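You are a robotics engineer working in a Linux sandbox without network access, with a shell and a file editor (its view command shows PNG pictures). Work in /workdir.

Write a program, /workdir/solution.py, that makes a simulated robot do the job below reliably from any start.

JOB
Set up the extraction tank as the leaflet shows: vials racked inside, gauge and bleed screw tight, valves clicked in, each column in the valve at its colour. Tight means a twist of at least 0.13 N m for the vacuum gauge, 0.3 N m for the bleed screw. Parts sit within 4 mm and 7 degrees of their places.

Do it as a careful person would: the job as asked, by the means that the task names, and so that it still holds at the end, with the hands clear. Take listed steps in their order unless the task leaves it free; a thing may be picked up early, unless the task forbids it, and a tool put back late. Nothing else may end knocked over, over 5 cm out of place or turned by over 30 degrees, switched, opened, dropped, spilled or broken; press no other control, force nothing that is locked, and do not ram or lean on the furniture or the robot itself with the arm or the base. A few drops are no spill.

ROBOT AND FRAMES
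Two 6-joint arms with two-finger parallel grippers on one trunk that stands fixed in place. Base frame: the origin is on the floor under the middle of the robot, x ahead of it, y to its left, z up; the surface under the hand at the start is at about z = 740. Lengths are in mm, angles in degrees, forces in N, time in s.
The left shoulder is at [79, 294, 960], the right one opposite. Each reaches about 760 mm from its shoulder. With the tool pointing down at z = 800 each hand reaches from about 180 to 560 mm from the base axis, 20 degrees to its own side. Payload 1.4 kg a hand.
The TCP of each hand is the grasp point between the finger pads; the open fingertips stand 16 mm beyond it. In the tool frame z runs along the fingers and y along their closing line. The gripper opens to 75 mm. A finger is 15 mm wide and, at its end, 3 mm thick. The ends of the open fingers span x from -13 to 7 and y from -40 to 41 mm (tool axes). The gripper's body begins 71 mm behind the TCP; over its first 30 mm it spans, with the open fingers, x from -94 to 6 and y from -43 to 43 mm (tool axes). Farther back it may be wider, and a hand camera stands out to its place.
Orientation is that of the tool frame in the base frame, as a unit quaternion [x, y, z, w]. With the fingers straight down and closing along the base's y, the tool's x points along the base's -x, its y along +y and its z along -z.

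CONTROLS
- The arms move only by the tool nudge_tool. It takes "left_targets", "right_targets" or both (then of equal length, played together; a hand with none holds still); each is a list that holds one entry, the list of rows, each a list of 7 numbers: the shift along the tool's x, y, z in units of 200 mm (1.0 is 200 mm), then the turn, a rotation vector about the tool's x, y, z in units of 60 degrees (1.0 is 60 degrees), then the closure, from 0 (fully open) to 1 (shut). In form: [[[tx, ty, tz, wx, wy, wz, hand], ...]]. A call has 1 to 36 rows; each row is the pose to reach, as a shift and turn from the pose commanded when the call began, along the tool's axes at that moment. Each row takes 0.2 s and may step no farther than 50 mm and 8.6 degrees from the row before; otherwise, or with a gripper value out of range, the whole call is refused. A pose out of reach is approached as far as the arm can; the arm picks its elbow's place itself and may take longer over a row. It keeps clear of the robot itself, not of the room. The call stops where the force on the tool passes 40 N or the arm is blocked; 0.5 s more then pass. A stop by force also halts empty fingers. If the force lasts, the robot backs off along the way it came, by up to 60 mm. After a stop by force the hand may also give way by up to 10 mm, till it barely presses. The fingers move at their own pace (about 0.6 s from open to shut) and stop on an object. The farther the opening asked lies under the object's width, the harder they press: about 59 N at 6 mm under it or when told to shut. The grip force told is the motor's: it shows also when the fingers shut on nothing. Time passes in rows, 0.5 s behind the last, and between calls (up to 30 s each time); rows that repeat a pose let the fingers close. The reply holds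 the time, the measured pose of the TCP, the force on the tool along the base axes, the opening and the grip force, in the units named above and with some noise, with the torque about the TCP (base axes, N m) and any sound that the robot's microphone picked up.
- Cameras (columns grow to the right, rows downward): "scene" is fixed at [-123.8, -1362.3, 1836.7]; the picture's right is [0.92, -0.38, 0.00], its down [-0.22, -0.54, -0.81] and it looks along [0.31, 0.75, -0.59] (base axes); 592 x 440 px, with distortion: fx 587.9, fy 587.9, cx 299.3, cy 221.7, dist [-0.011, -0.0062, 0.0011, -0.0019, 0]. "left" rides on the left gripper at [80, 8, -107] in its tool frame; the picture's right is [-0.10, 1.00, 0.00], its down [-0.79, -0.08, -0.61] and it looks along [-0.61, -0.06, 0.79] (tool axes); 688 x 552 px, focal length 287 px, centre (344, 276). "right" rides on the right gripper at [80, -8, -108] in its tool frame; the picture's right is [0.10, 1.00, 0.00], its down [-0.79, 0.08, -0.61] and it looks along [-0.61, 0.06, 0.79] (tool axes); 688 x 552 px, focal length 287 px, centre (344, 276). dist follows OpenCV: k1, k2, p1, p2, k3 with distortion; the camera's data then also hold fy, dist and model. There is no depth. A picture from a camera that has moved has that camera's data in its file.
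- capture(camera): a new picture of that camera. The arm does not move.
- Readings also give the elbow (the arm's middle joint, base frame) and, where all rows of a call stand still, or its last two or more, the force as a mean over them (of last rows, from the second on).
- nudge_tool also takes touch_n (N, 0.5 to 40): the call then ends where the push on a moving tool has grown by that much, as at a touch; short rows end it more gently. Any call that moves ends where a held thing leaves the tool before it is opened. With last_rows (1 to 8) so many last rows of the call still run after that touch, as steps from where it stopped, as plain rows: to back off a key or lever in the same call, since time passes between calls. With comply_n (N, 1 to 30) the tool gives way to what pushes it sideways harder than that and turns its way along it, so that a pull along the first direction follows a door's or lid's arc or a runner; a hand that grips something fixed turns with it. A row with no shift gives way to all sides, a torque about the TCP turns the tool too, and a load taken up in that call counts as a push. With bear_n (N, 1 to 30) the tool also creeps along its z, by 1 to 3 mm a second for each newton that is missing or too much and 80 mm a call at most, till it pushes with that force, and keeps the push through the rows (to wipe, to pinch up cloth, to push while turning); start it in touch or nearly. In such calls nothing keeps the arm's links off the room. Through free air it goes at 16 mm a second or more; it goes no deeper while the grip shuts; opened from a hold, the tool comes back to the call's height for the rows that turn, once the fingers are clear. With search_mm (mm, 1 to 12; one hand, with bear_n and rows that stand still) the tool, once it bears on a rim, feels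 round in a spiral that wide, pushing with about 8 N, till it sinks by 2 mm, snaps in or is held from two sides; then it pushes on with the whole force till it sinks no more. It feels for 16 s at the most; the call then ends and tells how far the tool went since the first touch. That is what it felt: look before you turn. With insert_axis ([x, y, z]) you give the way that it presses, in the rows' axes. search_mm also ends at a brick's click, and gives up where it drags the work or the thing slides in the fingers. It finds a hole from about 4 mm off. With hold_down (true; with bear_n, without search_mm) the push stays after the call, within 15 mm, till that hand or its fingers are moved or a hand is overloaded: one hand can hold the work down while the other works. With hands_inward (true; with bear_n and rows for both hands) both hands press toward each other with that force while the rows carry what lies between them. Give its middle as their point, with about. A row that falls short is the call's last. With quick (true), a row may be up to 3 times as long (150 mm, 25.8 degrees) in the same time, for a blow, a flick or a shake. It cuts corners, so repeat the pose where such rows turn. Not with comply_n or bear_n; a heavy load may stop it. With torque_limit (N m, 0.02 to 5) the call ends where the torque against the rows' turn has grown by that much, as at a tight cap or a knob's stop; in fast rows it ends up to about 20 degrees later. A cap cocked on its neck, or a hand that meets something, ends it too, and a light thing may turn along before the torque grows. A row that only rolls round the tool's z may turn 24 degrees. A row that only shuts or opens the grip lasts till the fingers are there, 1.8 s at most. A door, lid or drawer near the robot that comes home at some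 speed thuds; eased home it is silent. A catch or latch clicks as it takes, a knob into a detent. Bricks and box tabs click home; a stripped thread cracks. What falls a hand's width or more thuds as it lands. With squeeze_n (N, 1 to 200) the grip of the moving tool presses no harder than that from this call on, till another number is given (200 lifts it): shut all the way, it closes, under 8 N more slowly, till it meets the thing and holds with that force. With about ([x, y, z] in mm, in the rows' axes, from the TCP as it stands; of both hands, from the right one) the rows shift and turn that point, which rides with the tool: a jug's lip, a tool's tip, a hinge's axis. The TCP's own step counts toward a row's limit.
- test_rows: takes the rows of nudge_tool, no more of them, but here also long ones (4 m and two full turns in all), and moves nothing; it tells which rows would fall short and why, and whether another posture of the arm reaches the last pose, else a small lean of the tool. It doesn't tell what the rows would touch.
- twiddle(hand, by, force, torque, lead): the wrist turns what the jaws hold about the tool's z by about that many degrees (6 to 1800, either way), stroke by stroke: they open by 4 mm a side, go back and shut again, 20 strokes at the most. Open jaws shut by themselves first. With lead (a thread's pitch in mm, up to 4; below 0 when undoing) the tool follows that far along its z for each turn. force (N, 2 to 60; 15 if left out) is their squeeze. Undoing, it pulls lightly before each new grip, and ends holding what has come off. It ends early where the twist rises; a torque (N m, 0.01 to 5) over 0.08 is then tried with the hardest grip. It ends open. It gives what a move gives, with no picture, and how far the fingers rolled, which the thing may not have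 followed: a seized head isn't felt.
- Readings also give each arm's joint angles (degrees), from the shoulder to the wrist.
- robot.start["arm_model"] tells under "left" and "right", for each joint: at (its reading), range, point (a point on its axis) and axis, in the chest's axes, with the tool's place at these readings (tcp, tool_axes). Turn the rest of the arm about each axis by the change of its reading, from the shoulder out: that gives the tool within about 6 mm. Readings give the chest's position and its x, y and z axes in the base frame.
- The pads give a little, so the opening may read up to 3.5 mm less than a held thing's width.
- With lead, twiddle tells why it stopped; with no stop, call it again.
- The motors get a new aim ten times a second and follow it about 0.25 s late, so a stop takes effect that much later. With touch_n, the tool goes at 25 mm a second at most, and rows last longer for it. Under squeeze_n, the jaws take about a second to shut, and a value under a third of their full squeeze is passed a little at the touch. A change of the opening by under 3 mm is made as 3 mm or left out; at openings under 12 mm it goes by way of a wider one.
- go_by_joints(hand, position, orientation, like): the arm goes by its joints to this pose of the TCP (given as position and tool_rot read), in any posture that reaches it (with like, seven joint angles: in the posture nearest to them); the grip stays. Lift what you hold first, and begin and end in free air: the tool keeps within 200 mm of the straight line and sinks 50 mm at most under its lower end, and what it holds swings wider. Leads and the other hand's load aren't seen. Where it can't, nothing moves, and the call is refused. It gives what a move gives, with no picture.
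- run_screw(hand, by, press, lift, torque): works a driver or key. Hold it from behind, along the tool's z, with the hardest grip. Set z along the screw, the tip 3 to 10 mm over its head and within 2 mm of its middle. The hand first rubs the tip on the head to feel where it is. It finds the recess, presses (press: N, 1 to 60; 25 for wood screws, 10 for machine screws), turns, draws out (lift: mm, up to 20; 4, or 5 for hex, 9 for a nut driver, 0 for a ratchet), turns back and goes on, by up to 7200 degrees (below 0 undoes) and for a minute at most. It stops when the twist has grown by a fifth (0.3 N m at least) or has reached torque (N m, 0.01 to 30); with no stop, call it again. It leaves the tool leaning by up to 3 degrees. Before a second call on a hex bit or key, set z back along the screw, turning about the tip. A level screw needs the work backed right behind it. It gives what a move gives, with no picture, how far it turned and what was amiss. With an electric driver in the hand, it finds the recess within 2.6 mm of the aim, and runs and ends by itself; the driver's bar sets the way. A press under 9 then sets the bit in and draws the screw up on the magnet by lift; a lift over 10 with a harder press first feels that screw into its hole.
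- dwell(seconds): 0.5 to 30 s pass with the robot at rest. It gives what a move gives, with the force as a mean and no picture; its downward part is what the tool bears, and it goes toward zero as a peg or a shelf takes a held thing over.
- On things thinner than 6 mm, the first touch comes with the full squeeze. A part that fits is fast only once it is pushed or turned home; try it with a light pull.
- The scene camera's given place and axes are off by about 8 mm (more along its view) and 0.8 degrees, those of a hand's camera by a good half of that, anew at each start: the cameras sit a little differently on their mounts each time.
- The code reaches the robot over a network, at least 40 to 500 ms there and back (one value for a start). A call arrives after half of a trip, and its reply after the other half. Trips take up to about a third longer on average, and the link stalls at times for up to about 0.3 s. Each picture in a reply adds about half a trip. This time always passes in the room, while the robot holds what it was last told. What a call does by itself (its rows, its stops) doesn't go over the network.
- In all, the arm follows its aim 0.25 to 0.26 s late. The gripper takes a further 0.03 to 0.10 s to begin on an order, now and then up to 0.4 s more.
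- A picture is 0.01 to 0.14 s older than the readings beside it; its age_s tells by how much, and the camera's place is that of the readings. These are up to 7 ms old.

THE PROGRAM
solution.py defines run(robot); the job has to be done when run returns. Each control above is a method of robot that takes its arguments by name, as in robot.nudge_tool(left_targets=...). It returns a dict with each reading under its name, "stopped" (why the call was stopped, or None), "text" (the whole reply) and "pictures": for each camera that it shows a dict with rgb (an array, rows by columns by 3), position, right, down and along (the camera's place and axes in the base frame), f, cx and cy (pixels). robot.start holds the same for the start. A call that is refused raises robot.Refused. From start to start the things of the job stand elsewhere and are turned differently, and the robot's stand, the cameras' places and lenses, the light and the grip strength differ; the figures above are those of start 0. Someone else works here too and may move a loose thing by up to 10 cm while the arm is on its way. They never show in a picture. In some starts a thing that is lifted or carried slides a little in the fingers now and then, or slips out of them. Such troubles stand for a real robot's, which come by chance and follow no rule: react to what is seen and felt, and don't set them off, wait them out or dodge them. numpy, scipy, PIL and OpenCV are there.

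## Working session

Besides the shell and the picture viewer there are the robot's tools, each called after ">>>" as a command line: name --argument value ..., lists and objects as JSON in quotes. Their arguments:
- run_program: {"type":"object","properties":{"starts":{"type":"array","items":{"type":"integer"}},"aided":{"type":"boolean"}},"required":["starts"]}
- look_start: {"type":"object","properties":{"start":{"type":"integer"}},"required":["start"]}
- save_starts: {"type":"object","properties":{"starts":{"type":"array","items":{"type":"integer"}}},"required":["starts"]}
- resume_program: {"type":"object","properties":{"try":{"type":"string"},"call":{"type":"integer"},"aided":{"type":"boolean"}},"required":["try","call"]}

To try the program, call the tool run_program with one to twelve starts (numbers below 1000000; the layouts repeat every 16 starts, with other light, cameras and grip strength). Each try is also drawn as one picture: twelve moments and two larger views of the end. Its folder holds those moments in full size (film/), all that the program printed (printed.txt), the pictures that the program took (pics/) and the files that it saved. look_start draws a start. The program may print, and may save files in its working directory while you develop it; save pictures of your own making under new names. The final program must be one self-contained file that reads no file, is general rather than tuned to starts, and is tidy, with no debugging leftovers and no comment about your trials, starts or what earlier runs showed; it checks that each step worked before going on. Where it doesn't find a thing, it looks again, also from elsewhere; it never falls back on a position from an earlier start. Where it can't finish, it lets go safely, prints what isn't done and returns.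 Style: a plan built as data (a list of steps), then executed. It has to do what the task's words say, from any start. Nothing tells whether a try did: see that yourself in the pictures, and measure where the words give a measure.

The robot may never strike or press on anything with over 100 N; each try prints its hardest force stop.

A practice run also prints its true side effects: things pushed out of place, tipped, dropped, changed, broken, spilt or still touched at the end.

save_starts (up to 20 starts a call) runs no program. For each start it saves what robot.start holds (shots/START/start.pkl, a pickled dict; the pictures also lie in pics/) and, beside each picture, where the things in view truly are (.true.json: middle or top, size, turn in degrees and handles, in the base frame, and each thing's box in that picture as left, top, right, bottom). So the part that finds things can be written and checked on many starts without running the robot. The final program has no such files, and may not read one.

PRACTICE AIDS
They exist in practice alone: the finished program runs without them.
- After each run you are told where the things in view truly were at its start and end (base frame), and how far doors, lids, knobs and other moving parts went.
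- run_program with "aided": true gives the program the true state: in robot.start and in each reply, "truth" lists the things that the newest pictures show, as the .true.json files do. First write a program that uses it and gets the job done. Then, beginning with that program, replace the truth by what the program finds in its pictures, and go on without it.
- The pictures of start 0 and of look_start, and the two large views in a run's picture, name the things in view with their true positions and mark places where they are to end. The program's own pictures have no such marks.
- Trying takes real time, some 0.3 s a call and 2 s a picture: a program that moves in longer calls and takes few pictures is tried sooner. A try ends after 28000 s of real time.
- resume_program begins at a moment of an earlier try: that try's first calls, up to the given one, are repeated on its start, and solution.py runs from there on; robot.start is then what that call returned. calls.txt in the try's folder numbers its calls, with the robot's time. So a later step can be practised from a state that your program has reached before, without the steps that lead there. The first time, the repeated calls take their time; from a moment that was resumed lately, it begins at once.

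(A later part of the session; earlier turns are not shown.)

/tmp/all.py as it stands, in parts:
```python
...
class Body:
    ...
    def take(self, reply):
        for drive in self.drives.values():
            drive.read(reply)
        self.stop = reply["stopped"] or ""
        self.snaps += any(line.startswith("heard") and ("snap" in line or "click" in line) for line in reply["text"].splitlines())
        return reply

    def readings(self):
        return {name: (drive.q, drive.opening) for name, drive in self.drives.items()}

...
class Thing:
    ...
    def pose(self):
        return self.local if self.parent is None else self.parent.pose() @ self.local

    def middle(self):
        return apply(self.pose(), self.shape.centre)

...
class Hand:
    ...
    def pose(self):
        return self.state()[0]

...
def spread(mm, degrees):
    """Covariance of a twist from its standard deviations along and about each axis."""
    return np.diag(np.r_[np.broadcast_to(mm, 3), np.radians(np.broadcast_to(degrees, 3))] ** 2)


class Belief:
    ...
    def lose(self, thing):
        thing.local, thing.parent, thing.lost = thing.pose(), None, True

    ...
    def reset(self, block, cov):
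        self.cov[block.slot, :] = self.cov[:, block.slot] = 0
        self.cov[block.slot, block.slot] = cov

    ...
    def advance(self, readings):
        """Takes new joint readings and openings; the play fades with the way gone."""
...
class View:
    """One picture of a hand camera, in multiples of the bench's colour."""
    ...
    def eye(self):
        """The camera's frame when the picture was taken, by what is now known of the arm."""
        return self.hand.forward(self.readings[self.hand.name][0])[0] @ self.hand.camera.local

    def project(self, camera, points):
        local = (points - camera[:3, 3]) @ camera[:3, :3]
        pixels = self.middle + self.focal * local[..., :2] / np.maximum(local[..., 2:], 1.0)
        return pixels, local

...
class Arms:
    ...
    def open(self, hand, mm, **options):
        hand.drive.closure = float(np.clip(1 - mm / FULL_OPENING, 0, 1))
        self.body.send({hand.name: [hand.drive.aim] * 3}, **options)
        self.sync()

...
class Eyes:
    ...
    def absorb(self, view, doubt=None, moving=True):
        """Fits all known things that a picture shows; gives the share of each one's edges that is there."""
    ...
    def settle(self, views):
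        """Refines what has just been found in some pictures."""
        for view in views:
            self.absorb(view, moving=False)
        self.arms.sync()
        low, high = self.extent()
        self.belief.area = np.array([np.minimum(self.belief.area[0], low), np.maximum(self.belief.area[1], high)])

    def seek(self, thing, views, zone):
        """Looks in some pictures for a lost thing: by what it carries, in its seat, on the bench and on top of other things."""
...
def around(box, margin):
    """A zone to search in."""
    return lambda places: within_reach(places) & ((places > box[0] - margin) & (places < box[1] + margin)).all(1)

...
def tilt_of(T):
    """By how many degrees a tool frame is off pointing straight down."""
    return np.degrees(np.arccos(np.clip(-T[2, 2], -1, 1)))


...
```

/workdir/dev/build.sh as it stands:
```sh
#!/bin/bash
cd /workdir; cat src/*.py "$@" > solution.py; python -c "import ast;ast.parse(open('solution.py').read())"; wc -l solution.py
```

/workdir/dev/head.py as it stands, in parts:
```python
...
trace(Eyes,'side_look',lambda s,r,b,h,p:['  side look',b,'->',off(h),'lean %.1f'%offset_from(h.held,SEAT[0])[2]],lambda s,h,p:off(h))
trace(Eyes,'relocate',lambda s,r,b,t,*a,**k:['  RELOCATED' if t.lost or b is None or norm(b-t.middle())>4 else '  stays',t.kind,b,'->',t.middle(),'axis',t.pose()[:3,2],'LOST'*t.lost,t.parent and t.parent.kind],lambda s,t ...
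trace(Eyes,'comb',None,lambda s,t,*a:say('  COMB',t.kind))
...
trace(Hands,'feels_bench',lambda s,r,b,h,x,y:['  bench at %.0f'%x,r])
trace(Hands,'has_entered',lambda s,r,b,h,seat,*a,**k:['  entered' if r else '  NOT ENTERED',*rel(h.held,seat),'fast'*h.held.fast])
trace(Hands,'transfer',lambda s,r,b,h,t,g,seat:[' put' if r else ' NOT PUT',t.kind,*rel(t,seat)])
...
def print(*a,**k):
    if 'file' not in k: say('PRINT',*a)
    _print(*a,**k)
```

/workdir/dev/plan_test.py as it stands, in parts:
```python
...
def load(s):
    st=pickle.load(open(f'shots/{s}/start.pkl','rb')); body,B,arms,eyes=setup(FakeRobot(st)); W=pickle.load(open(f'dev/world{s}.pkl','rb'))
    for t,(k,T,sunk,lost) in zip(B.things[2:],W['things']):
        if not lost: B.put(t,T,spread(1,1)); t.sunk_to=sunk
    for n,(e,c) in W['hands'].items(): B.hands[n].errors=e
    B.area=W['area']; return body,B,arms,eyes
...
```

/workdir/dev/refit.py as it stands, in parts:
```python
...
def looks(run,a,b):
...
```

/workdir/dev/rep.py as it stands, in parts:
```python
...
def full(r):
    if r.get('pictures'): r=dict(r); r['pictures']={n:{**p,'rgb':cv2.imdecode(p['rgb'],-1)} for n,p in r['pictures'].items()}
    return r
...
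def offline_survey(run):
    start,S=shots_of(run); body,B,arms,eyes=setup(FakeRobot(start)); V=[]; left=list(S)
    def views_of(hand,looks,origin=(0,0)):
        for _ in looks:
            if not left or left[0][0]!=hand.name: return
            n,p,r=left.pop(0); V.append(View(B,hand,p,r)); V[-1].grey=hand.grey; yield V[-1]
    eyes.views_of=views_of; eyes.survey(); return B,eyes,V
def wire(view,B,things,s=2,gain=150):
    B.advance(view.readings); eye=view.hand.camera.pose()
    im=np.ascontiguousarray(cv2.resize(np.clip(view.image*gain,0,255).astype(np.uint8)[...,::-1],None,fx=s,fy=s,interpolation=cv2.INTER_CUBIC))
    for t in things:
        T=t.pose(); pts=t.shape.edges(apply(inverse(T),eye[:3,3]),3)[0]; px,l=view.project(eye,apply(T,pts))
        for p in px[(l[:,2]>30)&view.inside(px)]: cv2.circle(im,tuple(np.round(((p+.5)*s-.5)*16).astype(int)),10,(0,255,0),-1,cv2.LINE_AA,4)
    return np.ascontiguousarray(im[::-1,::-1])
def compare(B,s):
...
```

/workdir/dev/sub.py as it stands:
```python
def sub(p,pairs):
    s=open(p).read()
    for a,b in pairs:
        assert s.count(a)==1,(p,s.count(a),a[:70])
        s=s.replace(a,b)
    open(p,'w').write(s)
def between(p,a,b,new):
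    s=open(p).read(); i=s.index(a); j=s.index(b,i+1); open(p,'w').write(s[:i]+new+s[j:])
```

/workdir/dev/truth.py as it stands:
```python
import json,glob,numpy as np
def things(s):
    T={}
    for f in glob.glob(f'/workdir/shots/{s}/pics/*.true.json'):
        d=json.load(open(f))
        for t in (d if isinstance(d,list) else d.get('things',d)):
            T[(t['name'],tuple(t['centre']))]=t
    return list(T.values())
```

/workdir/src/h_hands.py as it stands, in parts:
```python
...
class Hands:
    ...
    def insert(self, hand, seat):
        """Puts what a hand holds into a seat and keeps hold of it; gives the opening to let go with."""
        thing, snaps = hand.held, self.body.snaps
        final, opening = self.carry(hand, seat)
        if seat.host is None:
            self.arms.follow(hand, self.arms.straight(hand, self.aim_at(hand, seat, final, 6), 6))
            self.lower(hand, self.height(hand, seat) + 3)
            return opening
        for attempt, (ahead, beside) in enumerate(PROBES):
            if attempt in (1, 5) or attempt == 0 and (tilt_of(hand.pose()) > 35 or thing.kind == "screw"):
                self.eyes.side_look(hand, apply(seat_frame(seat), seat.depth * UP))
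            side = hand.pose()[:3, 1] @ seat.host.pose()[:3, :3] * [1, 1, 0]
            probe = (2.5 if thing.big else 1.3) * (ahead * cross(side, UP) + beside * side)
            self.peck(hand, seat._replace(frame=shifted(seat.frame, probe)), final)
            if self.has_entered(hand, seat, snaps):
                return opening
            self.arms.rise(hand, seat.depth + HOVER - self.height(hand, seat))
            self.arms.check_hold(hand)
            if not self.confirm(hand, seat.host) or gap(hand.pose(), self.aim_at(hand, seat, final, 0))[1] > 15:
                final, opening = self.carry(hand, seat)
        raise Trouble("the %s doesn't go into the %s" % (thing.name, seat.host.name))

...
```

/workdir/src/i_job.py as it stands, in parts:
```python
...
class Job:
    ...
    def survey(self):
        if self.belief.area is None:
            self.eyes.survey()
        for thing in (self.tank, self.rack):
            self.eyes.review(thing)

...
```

```bash
cd /workdir && sed -i "s/'fast'\*h.held.fast/'fast'*bool(h.held.fast)/; s/'LOST'\*t.lost/'LOST'*bool(t.lost)/" dev/head.py; export OPENBLAS_NUM_THREADS=1; (timeout 550 python dev/dry.py 0 6 > /tmp/o0.txt 2>&1 &) ; timeout 550 python dev/dry.py 2 15 2>&1 | tail; sleep 15; cat /tmp/o0.txt; grep -E "STEP|plan|side|upright|swing" /tmp/dry2.txt | cut -c12-200 | sed -n '22,75p'
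```

```text
== 2
clock 0 pics 0 cpu 140
== 15
clock 0 pics 0 cpu 223
== 0
clock 0 pics 0 cpu 85
== 6
clock 0 pics 0 cpu 201
 plan gauge [ 384.5 -373.6  756.3] axis [0. 0. 1.] right a30 w40 [ 0.  0. 25.] cost 0.2   0.4s
 upright gauge left a15 [ 0.  0. 25.]
   swing 105..-110 True at -110 ft 0.20 err [-0. -0.  0.] o 40.0 0N
   swing 105..-110 True at -110 ft 0.20 err [-0. -0.  0.] o 40.0 0N
   swing 105..-110 True at -110 ft 1.20 err [-0. -0.  0.] o 40.0 0N
   swing -40..-110 True at -110 ft 1.20 err [-0. -0.  0.] o 40.0 0N
STEP the bleed screw screwed tight
 plan screw [ 359.5 -266.5  752.8] axis [-0. -0.  1.] right a15 w26 [ 0.   0.  20.5] cost 0.1   0.5s
  side look [-0.1 -0.  25. ] -> [-0.1 -0.  25. ] lean 0.1
   swing 0..-12 True at -12 ft 0.20 err [-0.1 -0.1 -0. ] o 26.0 0N
   swing -12..-24 True at -24 ft 0.20 err [-0.1 -0.  -0. ] o 26.0 0N
   swing -24..-36 True at -36 ft 0.20 err [-0.1 -0.  -0. ] o 26.0 0N
   swing -36..-48 True at -48 ft 0.20 err [-0.1 -0.  -0. ] o 26.0 0N
 upright screw right a15 [ 0.   0.  20.5]
   swing 105..-110 True at -110 ft 0.20 err [ 0. -0.  0.] o 26.0 0N
   swing 105..-110 True at -110 ft 0.20 err [ 0. -0.  0.] o 26.0 0N
   swing 105..-110 True at -110 ft 1.20 err [ 0. -0.  0.] o 26.0 0N
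   swing -40..-110 True at -110 ft 1.20 err [ 0. -0.  0.] o 26.0 0N
STEP valve 1 clicked in
 plan valve [252.8 171.2 761.2] axis [-0. -0.  1.] left a0 w14 [ 0.   0.  25.5] cost 0.6   0.9s
STEP valve 2 clicked in
 plan valve [196.5 197.3 746.5] axis [-1.  -0.2  0. ] NO PLAN  19.8s
 plan valve [196.5 197.3 746.5] axis [-1.  -0.2  0. ] left a-120 w14 [ 2.9  0.  21.5] cost 23.0 STOP [273.3  39.9 747.2] None TIGHT 21.6s
 plan valve [273.3  55.9 747.2] axis [0. 1. 0.] left a-45 w14 [ 4.6  0.  27.3] cost 6.7   1.1s
  side look [-0.1  0.  24. ] -> [-0.1  0.  24. ] lean 0.1
 upright valve left a15 [ 0.   0.  25.5]
STEP valve 3 clicked in
 plan valve [279.7 200.4 746. ] axis [ 1. -0. -0.] left a75 w14 [-3.8  0.  28.6] cost 16.7   18.1s
  side look [-0.   0.1 24. ] -> [-0.   0.1 24. ] lean 0.1
 upright valve right a15 [ 0.   0.  25.5]
STEP valve 4 clicked in
 plan valve [ 441.3 -304.1  747.2] axis [-1.  0.  0.] right a-45 w14 [ 4.6  0.  27.3] cost 8.2   0.9s
  side look [-0. -0. 24.] -> [-0. -0. 24.] lean 0.1
 upright valve right a15 [ 0.   0.  25.5]
STEP valve 5 clicked in
 plan valve [459.5 166.8 745.2] axis [ 0.4 -0.9 -0. ] left a90 w14 [-4.5  0.  27.5] cost 17.2 STOP [273.3  60.  747.2] None  16.2s
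 plan valve [273.3  44.  747.2] axis [-0. -1.  0.] right a-45 w14 [ 4.6  0.  27.3] cost 8.6   1.7s
  side look [-0. -0. 24.] -> [-0. -0. 24.] lean 0.1
 upright valve right a15 [ 0.   0.  25.5]
STEP column 1 in its valve
 plan red [498.1 216.1 774.7] axis [-0. -0.  1.] left a-15 w15 [ 0.  0. 32.] cost 1.9   1.3s
STEP column 2 in its valve
 plan yellow [219.5 302.6 774.7] axis [-0. -0.  1.] left a-30 w15 [ 0.  0. 32.] cost 2.6   1.7s
STEP column 3 in its valve
 plan green [387.5 300.1 774.6] axis [-0. -0.  1.] left a-15 w15 [ 0.  0. 32.] cost 2.4   1.4s
STEP column 4 in its valve
 plan blue [259.3 327.5 774.8] axis [-0. -0.  1.] left a-30 w15 [ 0.  0. 32.] cost 3.1   1.6s
STEP column 5 in its valve
 plan purple [338.9 312.9 774.6] axis [-0. -0.  1.] left a30 w15 [ 0.  0. 60.] cost 3.3   1.4s
STEP checking the lid and the columns
```

```bash
cd /workdir && for r in runs/010_start*; do tail -1 $r/printed.txt; done; for s in 0 6 15; do echo == $s; grep -E " plan (valve|red|yel|gre|blu|pur|gau|scr)" /tmp/dry$s.txt | cut -c17-150; done
```

```text
clock 1719 pics 162 cpu 174
clock 1476 pics 139 cpu 128
clock 3605 pics 410 cpu 655
clock 1349 pics 144 cpu 181
clock 1272 pics 124 cpu 182
clock 1919 pics 209 cpu 380
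clock 1714 pics 208 cpu 195
clock 1307 pics 136 cpu 179
clock 1800 pics 149 cpu 171
clock 1057 pics 112 cpu 109
clock 968 pics 111 cpu 105
clock 2496 pics 257 cpu 266
== 0
 gauge [ 476.1 -491.9  756.4] axis [ 0. -0.  1.] right a15 w40 [ 0.  0. 25.] cost 0.1   0.4s
 screw [ 496.3 -404.2  752.7] axis [-0.  0.  1.] right a15 w26 [ 0.   0.  20.5] cost 0.1   0.4s
 valve [356.4  68.3 760.7] axis [-0. -0.  1.] right a0 w14 [ 0.   0.  25.5] cost 0.8   1.0s
 valve [452.8  68.2 760.3] axis [-0.  0.  1.] left a30 w14 [-0.5  0.  30.4] cost 1.3   0.8s
 valve [500.9  68.2 760.4] axis [-0.  0.  1.] left a30 w14 [-0.5  0.  30.4] cost 1.5   0.7s
 valve [268.8  -5.7 746.4] axis [ 1.  -0.1 -0. ] right a90 w32 [-4.5  2.  16.1] cost 17.6 STOP [ 526.4 -192.5  747.2] None  24.7s
 valve [ 526.4 -208.6  747.2] axis [-0. -1.  0.] right a65 w14 [-3.2  0.  29.2] cost 10.1   1.9s
 valve [320.1  20.3 746.1] axis [-1.  -0.1 -0. ] left a75 w14 [-3.8  0.  28.6] cost 13.9   22.2s
 red [401.6 188.  774.9] axis [ 0. -0.  1.] left a-15 w15 [ 0.  0. 32.] cost 2.8   1.5s
 yellow [288.4 200.4 774.7] axis [-0. -0.  1.] right a30 w15 [ 0.  0. 60.] cost 3.1   1.6s
 green [599.3  91.1 775.2] axis [ 0. -0.  1.] left a30 w15 [ 0.  0. 60.] cost 3.0   1.3s
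 blue [397.1 227.  774.7] axis [-0. -0.  1.] right a55 w15 [ 0.  0. 32.] cost 5.1   1.5s
 purple [382.1 137.2 780.5] axis [ 0. -0.  1.] right a-15 w15 [ 0.  0. 32.] cost 2.3   1.4s
== 6
 valve [398.7  18.1 745.7] axis [-1.   0.1  0. ] left a-45 w14 [ 4.6  0.  27.3] cost 9.2 STOP [452.8  70.5 745.3] strip  13.8s
 gauge [ 460.4 -481.8  756.4] axis [0. 0. 1.] right a15 w40 [ 0.  0. 25.] cost 0.0   0.4s
 screw [ 472.4 -401.6  752.5] axis [-0. -0.  1.] right a15 w26 [ 0.   0.  20.5] cost 0.0   0.4s
 valve [405.1  70.4 760.5] axis [-0.  0.  1.] right a0 w14 [ 0.   0.  25.5] cost 1.0   0.9s
 valve [452.8  70.4 761.3] axis [ 0. -0.  1.] right a15 w14 [ 0.   0.  25.5] cost 1.0   0.8s
 valve [289.6  23.5 746.1] axis [-0.1 -1.   0. ] right a-45 w14 [ 4.6  0.  27.3] cost 8.7   1.6s
 valve [454.1 208.1 744.4] axis [0.3 0.9 0. ] left a105 w14 [-4.9  0.  26.3] cost 14.2 STOP [303.  -60.3 747.2] None  13.8s
 valve [303.  -76.3 747.2] axis [-0. -1.  0.] right a55 w14 [-2.5  0.  29.7] cost 9.2   2.9s
 valve [583.7  74.  747.5] axis [-0.6  0.8  0.1] left a-45 w14 [ 4.6  0.  27.3] cost 7.7 STOP [308.8  70.3 745.3] strip  9.3s
 valve [308.8  70.3 761.4] axis [ 0. -0.  1.] right a0 w14 [ 0.   0.  25.5] cost 0.4   0.7s
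 red [555.  184.1 774.3] axis [-0.  0.  1.] left a30 w15 [ 0.  0. 60.] cost 2.7   1.3s
 yellow [309.3 143.  780.3] axis [ 0. -0.  1.] right a-15 w15 [ 0.  0. 32.] cost 2.1   1.4s
 green [580.3 235.7 774.5] axis [-0. -0.  1.] left a30 w15 [ 0.  0. 60.] cost 4.4   1.4s
 blue [340.6 193.5 747.9] axis [-0.3  0.9 -0. ] right a120 w15 [-4.9  0.  44.5] cost 10.4 STOP [ 303.  -111.3  749.6] None  31.3s
 blue [303.  -76.4 749.6] axis [0. 1. 0.] right a55 w15 [ 0.  0. 32.] cost 6.6   0.9s
 purple [405.6 142.7 780.7] axis [-0.  0.  1.] right a-30 w15 [ 0.  0. 45.] cost 2.3   1.3s
== 15
 gauge [ 356.3 -354.4  756.6] axis [0. 0. 1.] right a15 w40 [ 0.  0. 25.] cost 0.1   0.4s
 screw [ 463.  -400.7  752.6] axis [-0.  0.  1.] right a15 w26 [ 0.   0.  20.5] cost 0.1   0.4s
 valve [468.2 119.  760.6] axis [-0.  0.  1.] left a15 w14 [ 0.8  0.  30.4] cost 1.1   0.7s
 valve [516.4 118.8 760.8] axis [-0.  0.  1.] left a30 w14 [-0.5  0.  30.4] cost 1.6   0.8s
 valve [387.9 151.7 746.4] axis [ 0.8 -0.6  0. ] left a90 w32 [-4.5  2.  16.1] cost 20.1 STOP [324.8  37.1 747.2] None  19.4s
 valve [313.4  48.4 747.2] axis [-0.7  0.7  0. ] left a-45 w14 [ 4.6  0.  27.3] cost 7.7   1.3s
 valve [475.1  88.1 745.9] axis [ 0.9 -0.5 -0. ] left a90 w14 [-4.5  0.  27.5] cost 16.3 STOP [324.8  59.8 747.2] None  17.5s
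 valve [313.4  48.4 747.2] axis [-0.7 -0.7  0. ] left a55 w14 [-2.5  0.  29.7] cost 8.7   2.5s
 valve [634.6 102.5 747. ] axis [-1.   0.1  0.1] left a-45 w14 [ 4.6  0.  27.3] cost 8.6   1.1s
 purple [468.8 191.4 780.7] axis [-0. -0.  1.] left a-15 w15 [ 0.  0. 32.] cost 2.1   1.3s
 blue [545.5 247.8 774.8] axis [0. 0. 1.] left a30 w15 [ 0.  0. 60.] cost 3.1   1.3s
 green [533.8 142.5 758.8] axis [ 0.2 -0.9  0.5] left a55 w15 [-2.5  0.  64.2] cost 9.0   0.9s
 yellow [359.3 255.5 774.6] axis [-0.  0.  1.] left a30 w15 [ 0.  0. 60.] cost 3.1   1.4s
 red [626.8 234.4 774.7] axis [ 0. -0.  1.] left a30 w15 [ 0.  0. 60.] cost 6.5   1.6s
```

```bash
cd /workdir && PYTHONPATH=dev python - <<'EOF'
from sub import *
sub('src/h_hands.py',[('''            if attempt in (1, 5) or attempt == 0 and (tilt_of(hand.pose()) > 35 or thing.kind == "screw"):
''','''            if attempt in (2, 5) or attempt == 0 and seat.depth < 15 and not thing.big:
''')])
EOF
cat dev/lib.py | head -30; cat > dev/t_seek.py <<'EOF'
from refit import *
run,a,b,kind=sys.argv[1],int(sys.argv[2]),int(sys.argv[3]),sys.argv[4]
start,calls=pickle.load(open(f'/workdir/runs/{run}/calls.pkl','rb'))
for k,B,eyes,v in looks(run,0,a): pass
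W=pickle.load(open(f'/workdir/runs/{run}/survey.pkl','rb')); B.area=W['area']
body=eyes.body; V=[]
for n,(e,c) in W['hands'].items(): B.hands[n].camera.local=c; B.reset(B.hands[n],np.eye(19)*1e-8); B.reset(B.hands[n].camera,spread(1,.3))
for n,kw,r in calls[a:b]:
    if n=='capture': V.append(View(B,B.hands[kw['camera']],full(r)['pictures'][kw['camera']],body.readings()))
    else: body.take(r)
t=eyes.parts[kind][0]; last=t.middle(); B.lose(t); t0=time.time()
print(len(V),eyes.seek(t,V[:3],around([last[:2]]*2,130)),t.middle(),t.pose()[:3,2],time.time()-t0)
eyes.settle(V[:3]); print(t.middle(),t.pose()[:3,2],[eyes.absorb(v).get(t) for v in V[:3]])
ims=[]
for v in V[:3]:
    B.advance(v.readings); p=(v.size-1-v.project(v.hand.camera.pose(),t.middle())[0])*2; im=wire(v,B,[t]); x,y=np.clip(p.astype(int)-150,0,[1076,804]); ims.append(im[y:y+300,x:x+300])
cv2.imwrite('/workdir/v/a.png',np.hstack(ims))
EOF
export OPENBLAS_NUM_THREADS=1; cd dev; python t_seek.py 010_start15 370 385 gauge
```

```text
"""loads src/*.py into one namespace; offline stubs"""
import glob,pickle,sys,types,numpy as np,cv2,os
np.set_printoptions(precision=2,suppress=True,linewidth=190)
sys.path.insert(0,'/workdir/dev')
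for _f in sorted(glob.glob('/workdir/src/*.py')): exec(compile(open(_f).read(),_f,'exec'))
from sheet import sheet
class FakeRobot:
    def __init__(s,start): s.start=start
def offline(start):
    body=Body(FakeRobot(start)); return body,Belief(body,start['pictures'])
def draw(view,fits,s=2,gain=150,crop=None):
    im=cv2.resize(np.clip(view.image*gain,0,255).astype(np.uint8)[...,::-1],None,fx=s,fy=s,interpolation=cv2.INTER_CUBIC)
    im=np.ascontiguousarray(im)
    for f in fits:
        if not hasattr(f,'errors'): continue
        px=view.project(np.eye(4),apply(f.relative,f.points))[0]
        for p,e,u in zip(px,f.errors,f.sure):
            c=(0,255,0) if abs(e)<.6 and u>.5 else (0,255,255) if abs(e)<1.2 and u>.5 else (0,0,255)
            cv2.circle(im,tuple(np.round(((p+.5)*s-.5)*16).astype(int)),int(8*s**.5),c,-1,cv2.LINE_AA,4)
    if crop is not None:
        x,y,r=crop; x=int(np.clip(x,r,688-r)); y=int(np.clip(y,r,552-r)); im=im[(y-r)*s:(y+r)*s,(x-r)*s:(x+r)*s]
    return np.ascontiguousarray(im[::-1,::-1])
KIND={'vacuum tank':'tank','vial rack':'rack','tank lid':'lid','collection vial':'vial','vacuum gauge':'gauge','bleed screw':'screw'}
def true_things(s):
    from truth import things
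    out=[]; cols=None
    for t in things(s%16):
        if t['name'] in KIND: out.append((KIND[t['name']],frame([*t['centre'][:2],t['foot_top_z'][0]],spin(t['yaw']))))
    return out
def readings_of(p): return {n:(q-BACKLASH*p['way']*(n==p['hand']),p['opening'] if n==p['hand'] else 75.) for n,q in p['qs'].items()}
7 True [ 364.39 -337.99  757.68] [-0.7   0.41  0.58] 1.5472493171691895
[ 364.15 -337.    757.39] [-0.71  0.41  0.58] [0.8724642508351926, 0.9131375936378934, 0.7695612356484561]
```

View /workdir/v/a.png

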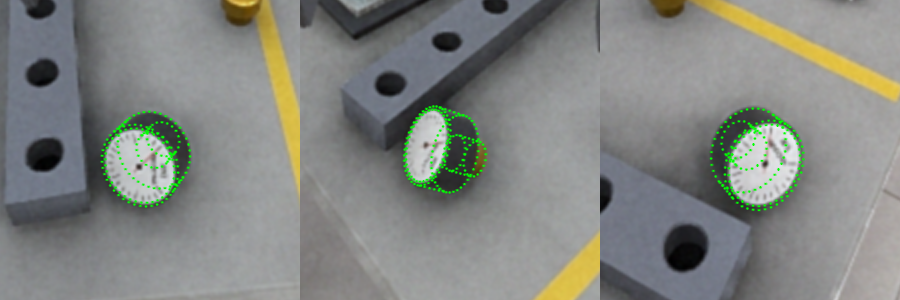

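```bash
cd /workdir/dev && cat > t_survey.py <<'EOF'
from rep import *
for run in sys.argv[1:]:
    t0=time.time(); B,eyes,V=offline_survey(run); print(run,len(V),compare(B,int(run.split('start')[1])),'%.0fs'%(time.time()-t0),flush=True)
EOF
export OPENBLAS_NUM_THREADS=1; (python t_survey.py 010_start{0,4,6,10} > /tmp/a.txt 2>&1 &); python t_survey.py 010_start{11,5,13,15}; sleep 10; cat /tmp/a.txt; cd ..; dev/build.sh dev/head.py
```

```text
010_start11 12 val(465,70,760) val(657,105,747) val(507,36,745) val(394,100,746) 22s
010_start5 12 val(370,-29,746) val(519,-21,745) val(439,-16,746) val(692,33,746) 19s
010_start13 13 val(361,20,760) val(508,48,745) val(265,20,760) val(313,20,760) 25s
010_start15 12 val(471,89,745) val(632,103,745) val(463,120,760) val(512,120,760) 24s
010_start0 12 val(510,71,760) val(365,70,761) val(329,22,746) val(461,70,760) 20s
010_start4 16 val(461,-29,760) val(408,86,745) val(365,-29,760) val(395,-62,745) 41s
010_start6 12 val(594,73,747) val(414,70,760) val(463,207,745) val(408,18,745) 20s
2702 solution.py
```

>>> run_program --starts '[1,14,2,9]'

```text
start 1: the program ran to its end; ended at 1599 s after 624 calls; force stops 0; side effects: none; picture: runs/012_start1/film.png
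truly, at the start (base frame, mm): vacuum tank middle [617.0, -206.0, 788.0], turned -91.0 degrees; vial rack middle [351.0, -259.0, 775.0], turned -91.0 degrees; tank lid middle [473.0, -241.0, 758.0], turned -91.0 degrees; collection vial middle [456.0, -426.0, 778.0], turned -89.0 degrees; extraction column middle [521.0, 105.0, 775.0], turned -29.0 degrees; collection vial middle [504.0, -424.0, 778.0], turned -89.0 degrees; extraction column middle [331.0, 112.0, 775.0], turned 133.0 degrees; collection vial middle [552.0, -423.0, 778.0], turned -89.0 degrees; extraction column middle [690.0, -13.0, 775.0], turned -163.0 degrees; collection vial middle [600.0, -422.0, 778.0], turned -89.0 degrees; extraction column middle [417.0, 42.0, 781.0], turned -90.0 degrees; collection vial middle [648.0, -421.0, 778.0], turned -89.0 degrees; extraction column middle [562.0, 112.0, 775.0], turned 23.0 degrees; vacuum gauge middle [397.0, -492.0, 756.0], turned -100.0 degrees; bleed screw middle [475.0, -519.0, 753.0], turned 163.0 degrees; flow valve middle [344.0, 1.0, 747.0], turned -170.0 degrees
truly, at the end (base frame, mm): vacuum tank middle [424.0, -241.0, 788.0], turned -90.0 degrees; vial rack middle [424.0, -240.0, 791.0], turned -90.0 degrees; tank lid middle [315.0, -245.0, 758.0], turned -90.0 degrees; collection vial middle [424.0, -308.0, 793.0], turned 2.0 degrees; extraction column middle [521.0, 105.0, 775.0], turned -29.0 degrees; collection vial middle [424.0, -274.0, 793.0], turned -79.0 degrees; extraction column middle [331.0, 112.0, 775.0], turned 133.0 degrees; collection vial middle [424.0, -240.0, 793.0], turned -79.0 degrees; extraction column middle [690.0, -13.0, 775.0], turned -163.0 degrees; collection vial middle [423.0, -207.0, 793.0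], turned -90.0 degrees; extraction column middle [416.0, 42.0, 781.0], turned -90.0 degrees; collection vial middle [163.0, -82.0, 54.0], turned -36.0 degrees; extraction column middle [562.0, 112.0, 775.0], turned 23.0 degrees; vacuum gauge middle [397.0, -492.0, 756.0], turned -100.0 degrees; bleed screw middle [475.0, -519.0, 753.0], turned 163.0 degrees; flow valve middle [370.0, -77.0, 747.0], turned 38.0 degrees
Trying again, since the rack has slipped out.
Trying again, since there is no room for the hand at the vial.
Letting go, since there is no room for the hand at the vial.
Trying again, since the right hand can't reach that far.
Trouble with vial 5 in the rack: no hand can bring the vial to its place.
Trouble with vial 5 in the rack: no hand can bring the vial to its place.
Trouble with vial 5 in the rack: no hand can bring the vial to its place.
FAILED vial 5 in the rack
Trying again, since the fingers don't get round the vial.
Trouble with checking the vials: no hand can bring the vial to its place.
Trouble with checking the vials: no hand can bring the vial to its place.
Trouble with checking the vials: no hand can bring the vial to its place.
FAILED checking the vials
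clock 1599 pics 186 cpu 557

start 14: the program ran to its end; ended at 2842 s after 1451 calls; force stops 1, the hardest at 40 N; side effects: spe valve1 on the floor; picture: runs/012_start14/film.png
truly, at the start (base frame, mm): vacuum tank middle [650.0, -166.0, 788.0], turned -95.0 degrees; vial rack middle [397.0, -181.0, 775.0], turned -95.0 degrees; tank lid middle [492.0, -170.0, 758.0], turned -90.0 degrees; collection vial middle [343.0, -364.0, 778.0], turned -91.0 degrees; extraction column middle [525.0, 116.0, 775.0], turned -67.0 degrees; collection vial middle [391.0, -365.0, 778.0], turned -91.0 degrees; extraction column middle [368.0, 171.0, 775.0], turned 118.0 degrees; collection vial middle [439.0, -366.0, 778.0], turned -91.0 degrees; extraction column middle [597.0, 144.0, 775.0], turned -114.0 degrees; collection vial middle [487.0, -367.0, 778.0], turned -91.0 degrees; extraction column middle [473.0, 163.0, 775.0], turned 57.0 degrees; collection vial middle [535.0, -369.0, 778.0], turned -91.0 degrees; extraction column middle [465.0, 92.0, 781.0], turned -90.0 degrees; vacuum gauge middle [417.0, -476.0, 756.0], turned 10.0 degrees; bleed screw middle [502.0, -452.0, 753.0], turned -169.0 degrees; flow valve middle [345.0, 39.0, 747.0], turned 85.0 degrees
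truly, at the end (base frame, mm): vacuum tank middle [423.0, -174.0, 788.0], turned -89.0 degrees; vial rack middle [421.0, -175.0, 791.0], turned -89.0 degrees; tank lid middle [423.0, -174.0, 848.0], turned -90.0 degrees; collection vial middle [422.0, -243.0, 793.0], turned -78.0 degrees; extraction column middle [422.0, -106.0, 903.0], turned -97.0 degrees; collection vial middle [421.0, -209.0, 793.0], turned -62.0 degrees; extraction column middle [423.0, -140.0, 903.0], turned 118.0 degrees; collection vial middle [421.0, -175.0, 793.0], turned -63.0 degrees; extraction column middle [423.0, -174.0, 903.0], turned -55.0 degrees; collection vial middle [421.0, -141.0, 793.0], turned -62.0 degrees; extraction column middle [423.0, -208.0, 903.0], turned 57.0 degrees; collection vial middle [420.0, -107.0, 793.0], turned -77.0 degrees; extraction column middle [427.0, -253.0, 886.0], turned -102.0 degrees; vacuum gauge middle [422.0, -62.0, 873.0], turned 62.0 degrees; bleed screw middle [424.0, -286.0, 870.0], turned -154.0 degrees; flow valve middle [423.0, -174.0, 862.0], turned 164.0 degrees
Taking another valve, since no hand can bring the valve to its place.
Trying again, since the valve doesn't go into the lid.
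Trying again, since the valve doesn't go into the lid.
Trying again, since the valve doesn't go into the lid.
Trying again, since the valve doesn't go into the lid.
Trouble with valve 5 clicked in: no hand can bring the valve to its place.
Trouble with valve 5 clicked in: no hand can bring the valve to its place.
Trouble with valve 5 clicked in: no hand can bring the valve to its place.
FAILED valve 5 clicked in
Trying again, since the left hand can't reach that far.
Trouble with column 5 in its valve: no hand can bring the purple column to its place.
Trouble with column 5 in its valve: no hand can bring the purple column to its place.
Trouble with column 5 in its valve: no hand can bring the purple column to its place.
FAILED column 5 in its valve
clock 2842 pics 327 cpu 926

start 2: the program ran to its end; ended at 2333 s after 961 calls; force stops 1, the hardest at 40 N; side effects: none; picture: runs/012_start2/film.png
truly, at the start (base frame, mm): vacuum tank middle [488.0, -18.0, 788.0], turned -88.0 degrees; vial rack middle [250.0, -12.0, 775.0], turned -89.0 degrees; tank lid middle [344.0, -30.0, 758.0], turned -87.0 degrees; collection vial middle [231.0, -211.0, 778.0], turned -89.0 degrees; extraction column middle [511.0, 214.0, 775.0], turned 90.0 degrees; collection vial middle [279.0, -210.0, 778.0], turned -89.0 degrees; extraction column middle [234.0, 300.0, 775.0], turned 59.0 degrees; collection vial middle [327.0, -209.0, 778.0], turned -89.0 degrees; extraction column middle [401.0, 298.0, 775.0], turned 152.0 degrees; collection vial middle [375.0, -208.0, 778.0], turned -89.0 degrees; extraction column middle [273.0, 325.0, 775.0], turned 76.0 degrees; collection vial middle [423.0, -207.0, 778.0], turned -89.0 degrees; extraction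 column middle [353.0, 310.0, 775.0], turned 51.0 degrees; vacuum gauge middle [397.0, -374.0, 756.0], turned 82.0 degrees; bleed screw middle [372.0, -267.0, 753.0], turned -30.0 degrees; flow valve middle [212.0, 197.0, 747.0], turned 12.0 degrees
truly, at the end (base frame, mm): vacuum tank middle [488.0, -18.0, 788.0], turned -88.0 degrees; vial rack middle [486.0, -17.0, 791.0], turned -88.0 degrees; tank lid middle [489.0, -18.0, 848.0], turned -88.0 degrees; collection vial middle [488.0, -85.0, 793.0], turned -76.0 degrees; extraction column middle [234.0, 300.0, 775.0], turned 59.0 degrees; extraction column middle [273.0, 325.0, 775.0], turned 76.0 degrees; vacuum gauge middle [485.0, 94.0, 873.0], turned 146.0 degrees; bleed screw middle [492.0, -130.0, 870.0], turned -14.0 degrees; flow valve middle [212.0, 197.0, 747.0], turned 12.0 degrees; flow valve middle [487.0, 50.0, 862.0], turned 180.0 degrees; flow valve middle [488.0, 16.0, 863.0], turned -150.0 degrees; flow valve middle [500.0, -10.0, 863.0], turned 9.0 degrees; flow valve middle [489.0, -18.0, 862.0], turned 165.0 degrees; filter funnel middle [330.0, 378.0, 772.0], turned -90.0 degrees; filter funnel middle [246.0, 378.0, 772.0], turned -90.0 degrees; hose coupling middle [222.0, -466.0, 746.0], turned -90.0 degrees
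Trying again, since the fingers don't get round the valve.
Trying again, since the fingers don't get round the valve.
Trying again, since the fingers don't get round the valve.
Trying again, since the fingers don't get round the valve.
Trouble with drawing the tank nearer: the valve stays in the way.
Trying again, since the fingers don't get round the valve.
Trying again, since the fingers don't get round the valve.
Trying again, since the fingers don't get round the valve.
Trying again, since the fingers don't get round the valve.
Trouble with drawing the tank nearer: the valve stays in the way.
Trying again, since the fingers don't get round the valve.
Trying again, since the fingers don't get round the valve.
Trying again, since the fingers don't get round the valve.
Trying again, since the fingers don't get round the valve.
Trouble with drawing the tank nearer: the valve stays in the way.
FAILED drawing the tank nearer
Trying again, since the valve doesn't go into the lid.
Letting go, since there is no room for the hand at the valve.
Taking another valve, since no hand can bring the valve to its place.
Trying again, since the fingers have missed the valve.
Taking another valve, since no hand can bring the valve to its place.
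Trouble with valve 4 clicked in: no hand can bring the valve to its place.
Taking another valve, since no hand can bring the valve to its place.
Trouble with valve 4 clicked in: no hand can bring the valve to its place.
Taking another valve, since no hand can bring the valve to its place.
Trouble with valve 4 clicked in: no hand can bring the valve to its place.
FAILED valve 4 clicked in
clock 2333 pics 146 cpu 1377

start 9: the program ran to its end; ended at 3300 s after 1769 calls; force stops 0; side effects: none; picture: runs/012_start9/film.png
truly, at the start (base frame, mm): vacuum tank middle [601.0, -31.0, 788.0], turned 87.0 degrees; vial rack middle [315.0, -55.0, 775.0], turned -96.0 degrees; tank lid middle [443.0, -41.0, 758.0], turned -85.0 degrees; collection vial middle [325.0, -222.0, 778.0], turned -91.0 degrees; extraction column middle [596.0, 247.0, 775.0], turned 106.0 degrees; collection vial middle [373.0, -223.0, 778.0], turned -91.0 degrees; extraction column middle [284.0, 337.0, 775.0], turned 13.0 degrees; collection vial middle [421.0, -224.0, 778.0], turned -91.0 degrees; extraction column middle [558.0, 303.0, 775.0], turned -159.0 degrees; collection vial middle [469.0, -225.0, 778.0], turned -91.0 degrees; extraction column middle [357.0, 298.0, 775.0], turned -167.0 degrees; collection vial middle [517.0, -226.0, 778.0], turned -91.0 degrees; extraction column middle [415.0, 242.0, 781.0], turned -90.0 degrees; vacuum gauge middle [433.0, -341.0, 756.0], turned 176.0 degrees; bleed screw middle [552.0, -345.0, 753.0], turned 66.0 degrees; flow valve middle [277.0, 165.0, 747.0], turned -99.0 degrees
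truly, at the end (base frame, mm): vacuum tank middle [412.0, -45.0, 788.0], turned 90.0 degrees; vial rack middle [411.0, -47.0, 791.0], turned -90.0 degrees; tank lid middle [413.0, -44.0, 848.0], turned -90.0 degrees; extraction column middle [558.0, 303.0, 775.0], turned -159.0 degrees; extraction column middle [357.0, 298.0, 775.0], turned -167.0 degrees; extraction column middle [415.0, 242.0, 781.0], turned -90.0 degrees; vacuum gauge middle [413.0, 68.0, 873.0], turned -138.0 degrees; filter funnel middle [514.0, 378.0, 772.0], turned -90.0 degrees; filter funnel middle [430.0, 378.0, 772.0], turned -90.0 degrees; column stand middle [415.0, 242.0, 748.0], turned -90.0 degrees; valve stand middle [415.0, 170.0, 748.0], turned -90.0 degrees; filter funnel middle [346.0, 378.0, 772.0], turned -90.0 degrees; clamp ring middle [414.0, 470.0, 750.0], turned -90.0 degrees; hose coupling middle [322.0, -420.0, 746.0], turned -90.0 degrees; hose coupling middle [322.0, -466.0, 746.0], turned -90.0 degrees; hose coupling middle [322.0, -511.0, 746.0], turned -90.0 degrees
Trying again, since the rack doesn't go into the tank.
Trouble with the rack in the tank: no hand can bring the rack to its place.
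Trying again, since the vial doesn't go into the rack.
Trouble with checking the vials: the vial doesn't stay in its place.
Trying again, since the valve doesn't go into the lid.
Trying again, since the valve doesn't go into the lid.
Trying again, since the valve doesn't go into the lid.
Letting go, since the left arm was stopped on its way.
tion.py", line 271, in send
    reply = self.take(self.robot.nudge_tool(**targets, **options))
                      ~~~~~~~~~~~~~~~~~~~~~^^^^^^^^^^^^^^^^^^^^^^
  File "solution.py", line 2601, in call
    if s.clock>LIMIT: raise Overtime()
                      ^^^^^^^^^^^^^^^^
<run_path>.Overtime

clock 3300 pics 398 cpu 401
```

```bash
cd /workdir
cat dev/lg.sh; for s in 1 14 2 9; do echo == $s; grep STEP runs/012_start$s/log.txt | awk '{printf "%s:%s%s ", $2,substr($4,1,3),substr($5,1,3)}'; echo; done; awk '/STEP vial 5/{f=1} f' runs/012_start1/log.txt | cut -c1-170 | head -60
```

```text
#!/bin/bash
# lg.sh run first last : the log between two calls, without noise
awk -v a=$2 -v b=$3 '$1>=a && $1<=b' /workdir/runs/$1/log.txt | grep -v '<nudge_tool>  stops so far: [0-9]*$' | sed -E 's/ (via|str|tra)[0-9.]+//g; s/stopped in row ([0-9]+) \([a-z]+ hand\): the arm was blocked; the commanded pose is now the measured one/BLOCKED r\1/g; s/\| stops so far.*//; s/stops so far.*//; s/  +/ /g; s/\[ /[/g; s/^ *([0-9]+) [0-9]+/\1/' | cut -c1-${4:-150}
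== 1
0:finthe 51:drathe 303:therac 392:drathe 451:via1 493:via2 521:via3 550:via4 685:via5 1045:chethe 
== 14
0:finthe 44:drathe 206:therac 256:drathe 328:via1 364:via2 389:via3 451:via4 477:via5 505:chethe 517:thelid 542:thevac 722:theble 1029:val1 1082:val2 1157:val3 1243:val4 2330:val5 2330:col1 2400:col2 2453:col3 2612:col4 2658:col5 
== 2
0:finthe 54:drathe 54:therac 120:drathe 780:via1 815:via2 848:via3 882:via4 957:via5 1001:chethe 1014:thelid 1051:thevac 1262:theble 1616:val1 1669:val2 1821:val3 2298:val4 
== 9
0:finthe 45:drathe 148:therac 420:drathe 484:via1 515:via2 544:via3 573:via4 601:via5 628:chethe 1626:thelid 1649:thevac 1853:theble 2174:val1 2268:val2 2343:val3 2478:val4 2749:val5 3210:col1 3252:col2 3292:col3 
 347   685 STEP vial 5 in the rack
 347   685  plan vial [ 641.9 -428.5  776.7] axis [ 0. -0.  1.] right a45 w15 [-1.8  0.  63.6] cost 4.7   1.0s
 349   691   look r tra0.50
 351   694   straddle (635 -426 811 y-15 p45) err [-1.2 -0.7 -1.3] open 29
 352   696   grasp 16.6/14.8 28N
 354   698   look r tra0.58 via0.85 shift [ 0.4 -0.2 -0.9] 2.0deg
 356   702   look r via0.86 shift [-0.1  0.1  0.3] 0.7deg
 356   702   carry (405 -176 908 y0 p46) open 16.2 [ 0.9  1.1 83.3] lean 1.3
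 360   709    lower [-0.3 -0.1 49.2] -> [ 3.8  1.  41.6] F [-1.2 -0.2  4. ]
 362   714    lower [27.3  2.4 36.8] -> [56.   2.8 34.6] F [-6.6 -2.6 12.8]
 363   716     push 5 [56.1  0.3 34.9] F [-1.1 -2.3  6.9] lean 13.9
 364   717   NOT ENTERED [ -0.3 -57.3  36.6] lean 14.4 
 366   718   look r str0.57 via0.56 val0.49 shift [-11.8  -0.7   5.3] 3.7deg
 368   726   look r via0.58 val0.55 val0.56 shift [ 4.5  1.  -5.7] 8.2deg
 368   726   carry (418 -197 907 y-270 p43) open 15.5 [-9.2  0.2 87.4] lean 7.6
 372   733    lower [ 0.6  0.6 51.1] -> [ 4.5  0.6 47.5] F [-1.7 -3.1  7.8]
 373   734     push 5 [ 4.3  0.  46.9] F [-1.5 -1.5  7.5] lean 1.0
 374   736   NOT ENTERED [ 0.3 -4.  47. ] lean 1.0 
 376   737   look r via0.59 via0.65 val0.50 shift [ 0.5  0.7 -0.6] 1.7deg
 379   747   look l via0.14 shift [0. 0. 0.] 0.0deg
 380   755   side look [ 2.4  3.3 57.3] -> [ 3.5  2.1 59.9] lean 1.6
 382   758    lower [-0.   0.2 49.9] -> [ 3.5  0.4 46.8] F [-1.6 -2.6  5.4]
 383   760     push 5 [ 5.5 -1.9 46. ] F [-0.1  0.1  5.9] lean 1.3
 384   761   NOT ENTERED [-1.4 -6.1 46.3] lean 1.8 
 386   762   look r via0.60 shift [ 3.3 -0.1 -5.9] 15.3deg
 386   762 PRINT Trying again, since the right hand can't reach that far.
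 389   765   look r via0.64 shift [ 0.  0. -0.] 0.0deg
 390   772   carry (295 -45 800 y-268 p-22) open 15.5 [-24.7  -2.3   5.4] lean 1.0
 392   774    lower [-4.5 -5.7  4.6] -> [-6.2 -8.4  8.2] F [-0.4  0.  -1.3]
 394   777      <nudge_tool>  heard: thud, thud
 396   778   look r rac0.54 via0.42
 396   778   relocate vial
 402   791   not shown vial [0.45, 0.45, 0.37]
 402   791   not shown vial [0.45, 0.45, 0.37]
 402   791   COMB vial
 412   813   RELOCATED vial [286.6 -76.2 747.4] -> [572.3 166.  752. ] axis [-0.6 -0.8  0.1]  None
 412   813  plan vial [572.3 166.  752. ] axis [-0.6 -0.8  0.1] left a90 w15 [-4.5  0.  61. ] cost 30.2 STOP [292.7  97.3 747.4] None  21.3s
 416   852   look l via0.09
 416   852   relocate vial
 422   868   not shown vial [0.11, 0.31, 0.27]
 422   868   not shown vial [0.11, 0.31, 0.27]
 422   868   COMB vial
 432   888   RELOCATED vial [572.3 166.  752. ] -> [ 480.7 -316.9  747.9] axis [-0.  -1.   0.1]  None
 432   888   MOVED vial
 432   888  NOT PUT vial [  1.2 188.7 381.2] lean 3.2
 432   888  plan vial [ 480.7 -316.9  747.9] axis [-0.  -1.   0.1] right a65 w15 [ 0.  0. 59.] cost 21.4 STOP [ 495.9 -431.   744.7] tray  26.3s
 435   930   look r rac0.59 via0.16
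 435   930   relocate vial
 441   950   not shown vial [0.01, 0.03, 0.94]
 441   950   not shown vial [0.01, 0.03, 0.94]
 441   950   COMB vial
 451   973   RELOCATED vial [ 480.7 -316.9  747.9] -> [573.6 166.6 750.8] axis [-0.6 -0.8 -0.3]  None
 451   973   MOVED vial
 451   973  NOT PUT vial [-111.7 -621.    16.6] lean 105.5
 451   973  plan vial [573.6 166.6 750.8] axis [-0.6 -0.8 -0.3] left a-90 w15 [ 4.5  0.  43. ] cost 19.9 STOP [409.4 184.2 747.4] None  21.5s
 454  1009   look l via0.30
 454  1009   relocate vial
 460  1024   not shown vial [0.15, 0.25, 0.19]
 460  1024   not shown vial [0.15, 0.25, 0.19]
 460  1024   COMB vial
```

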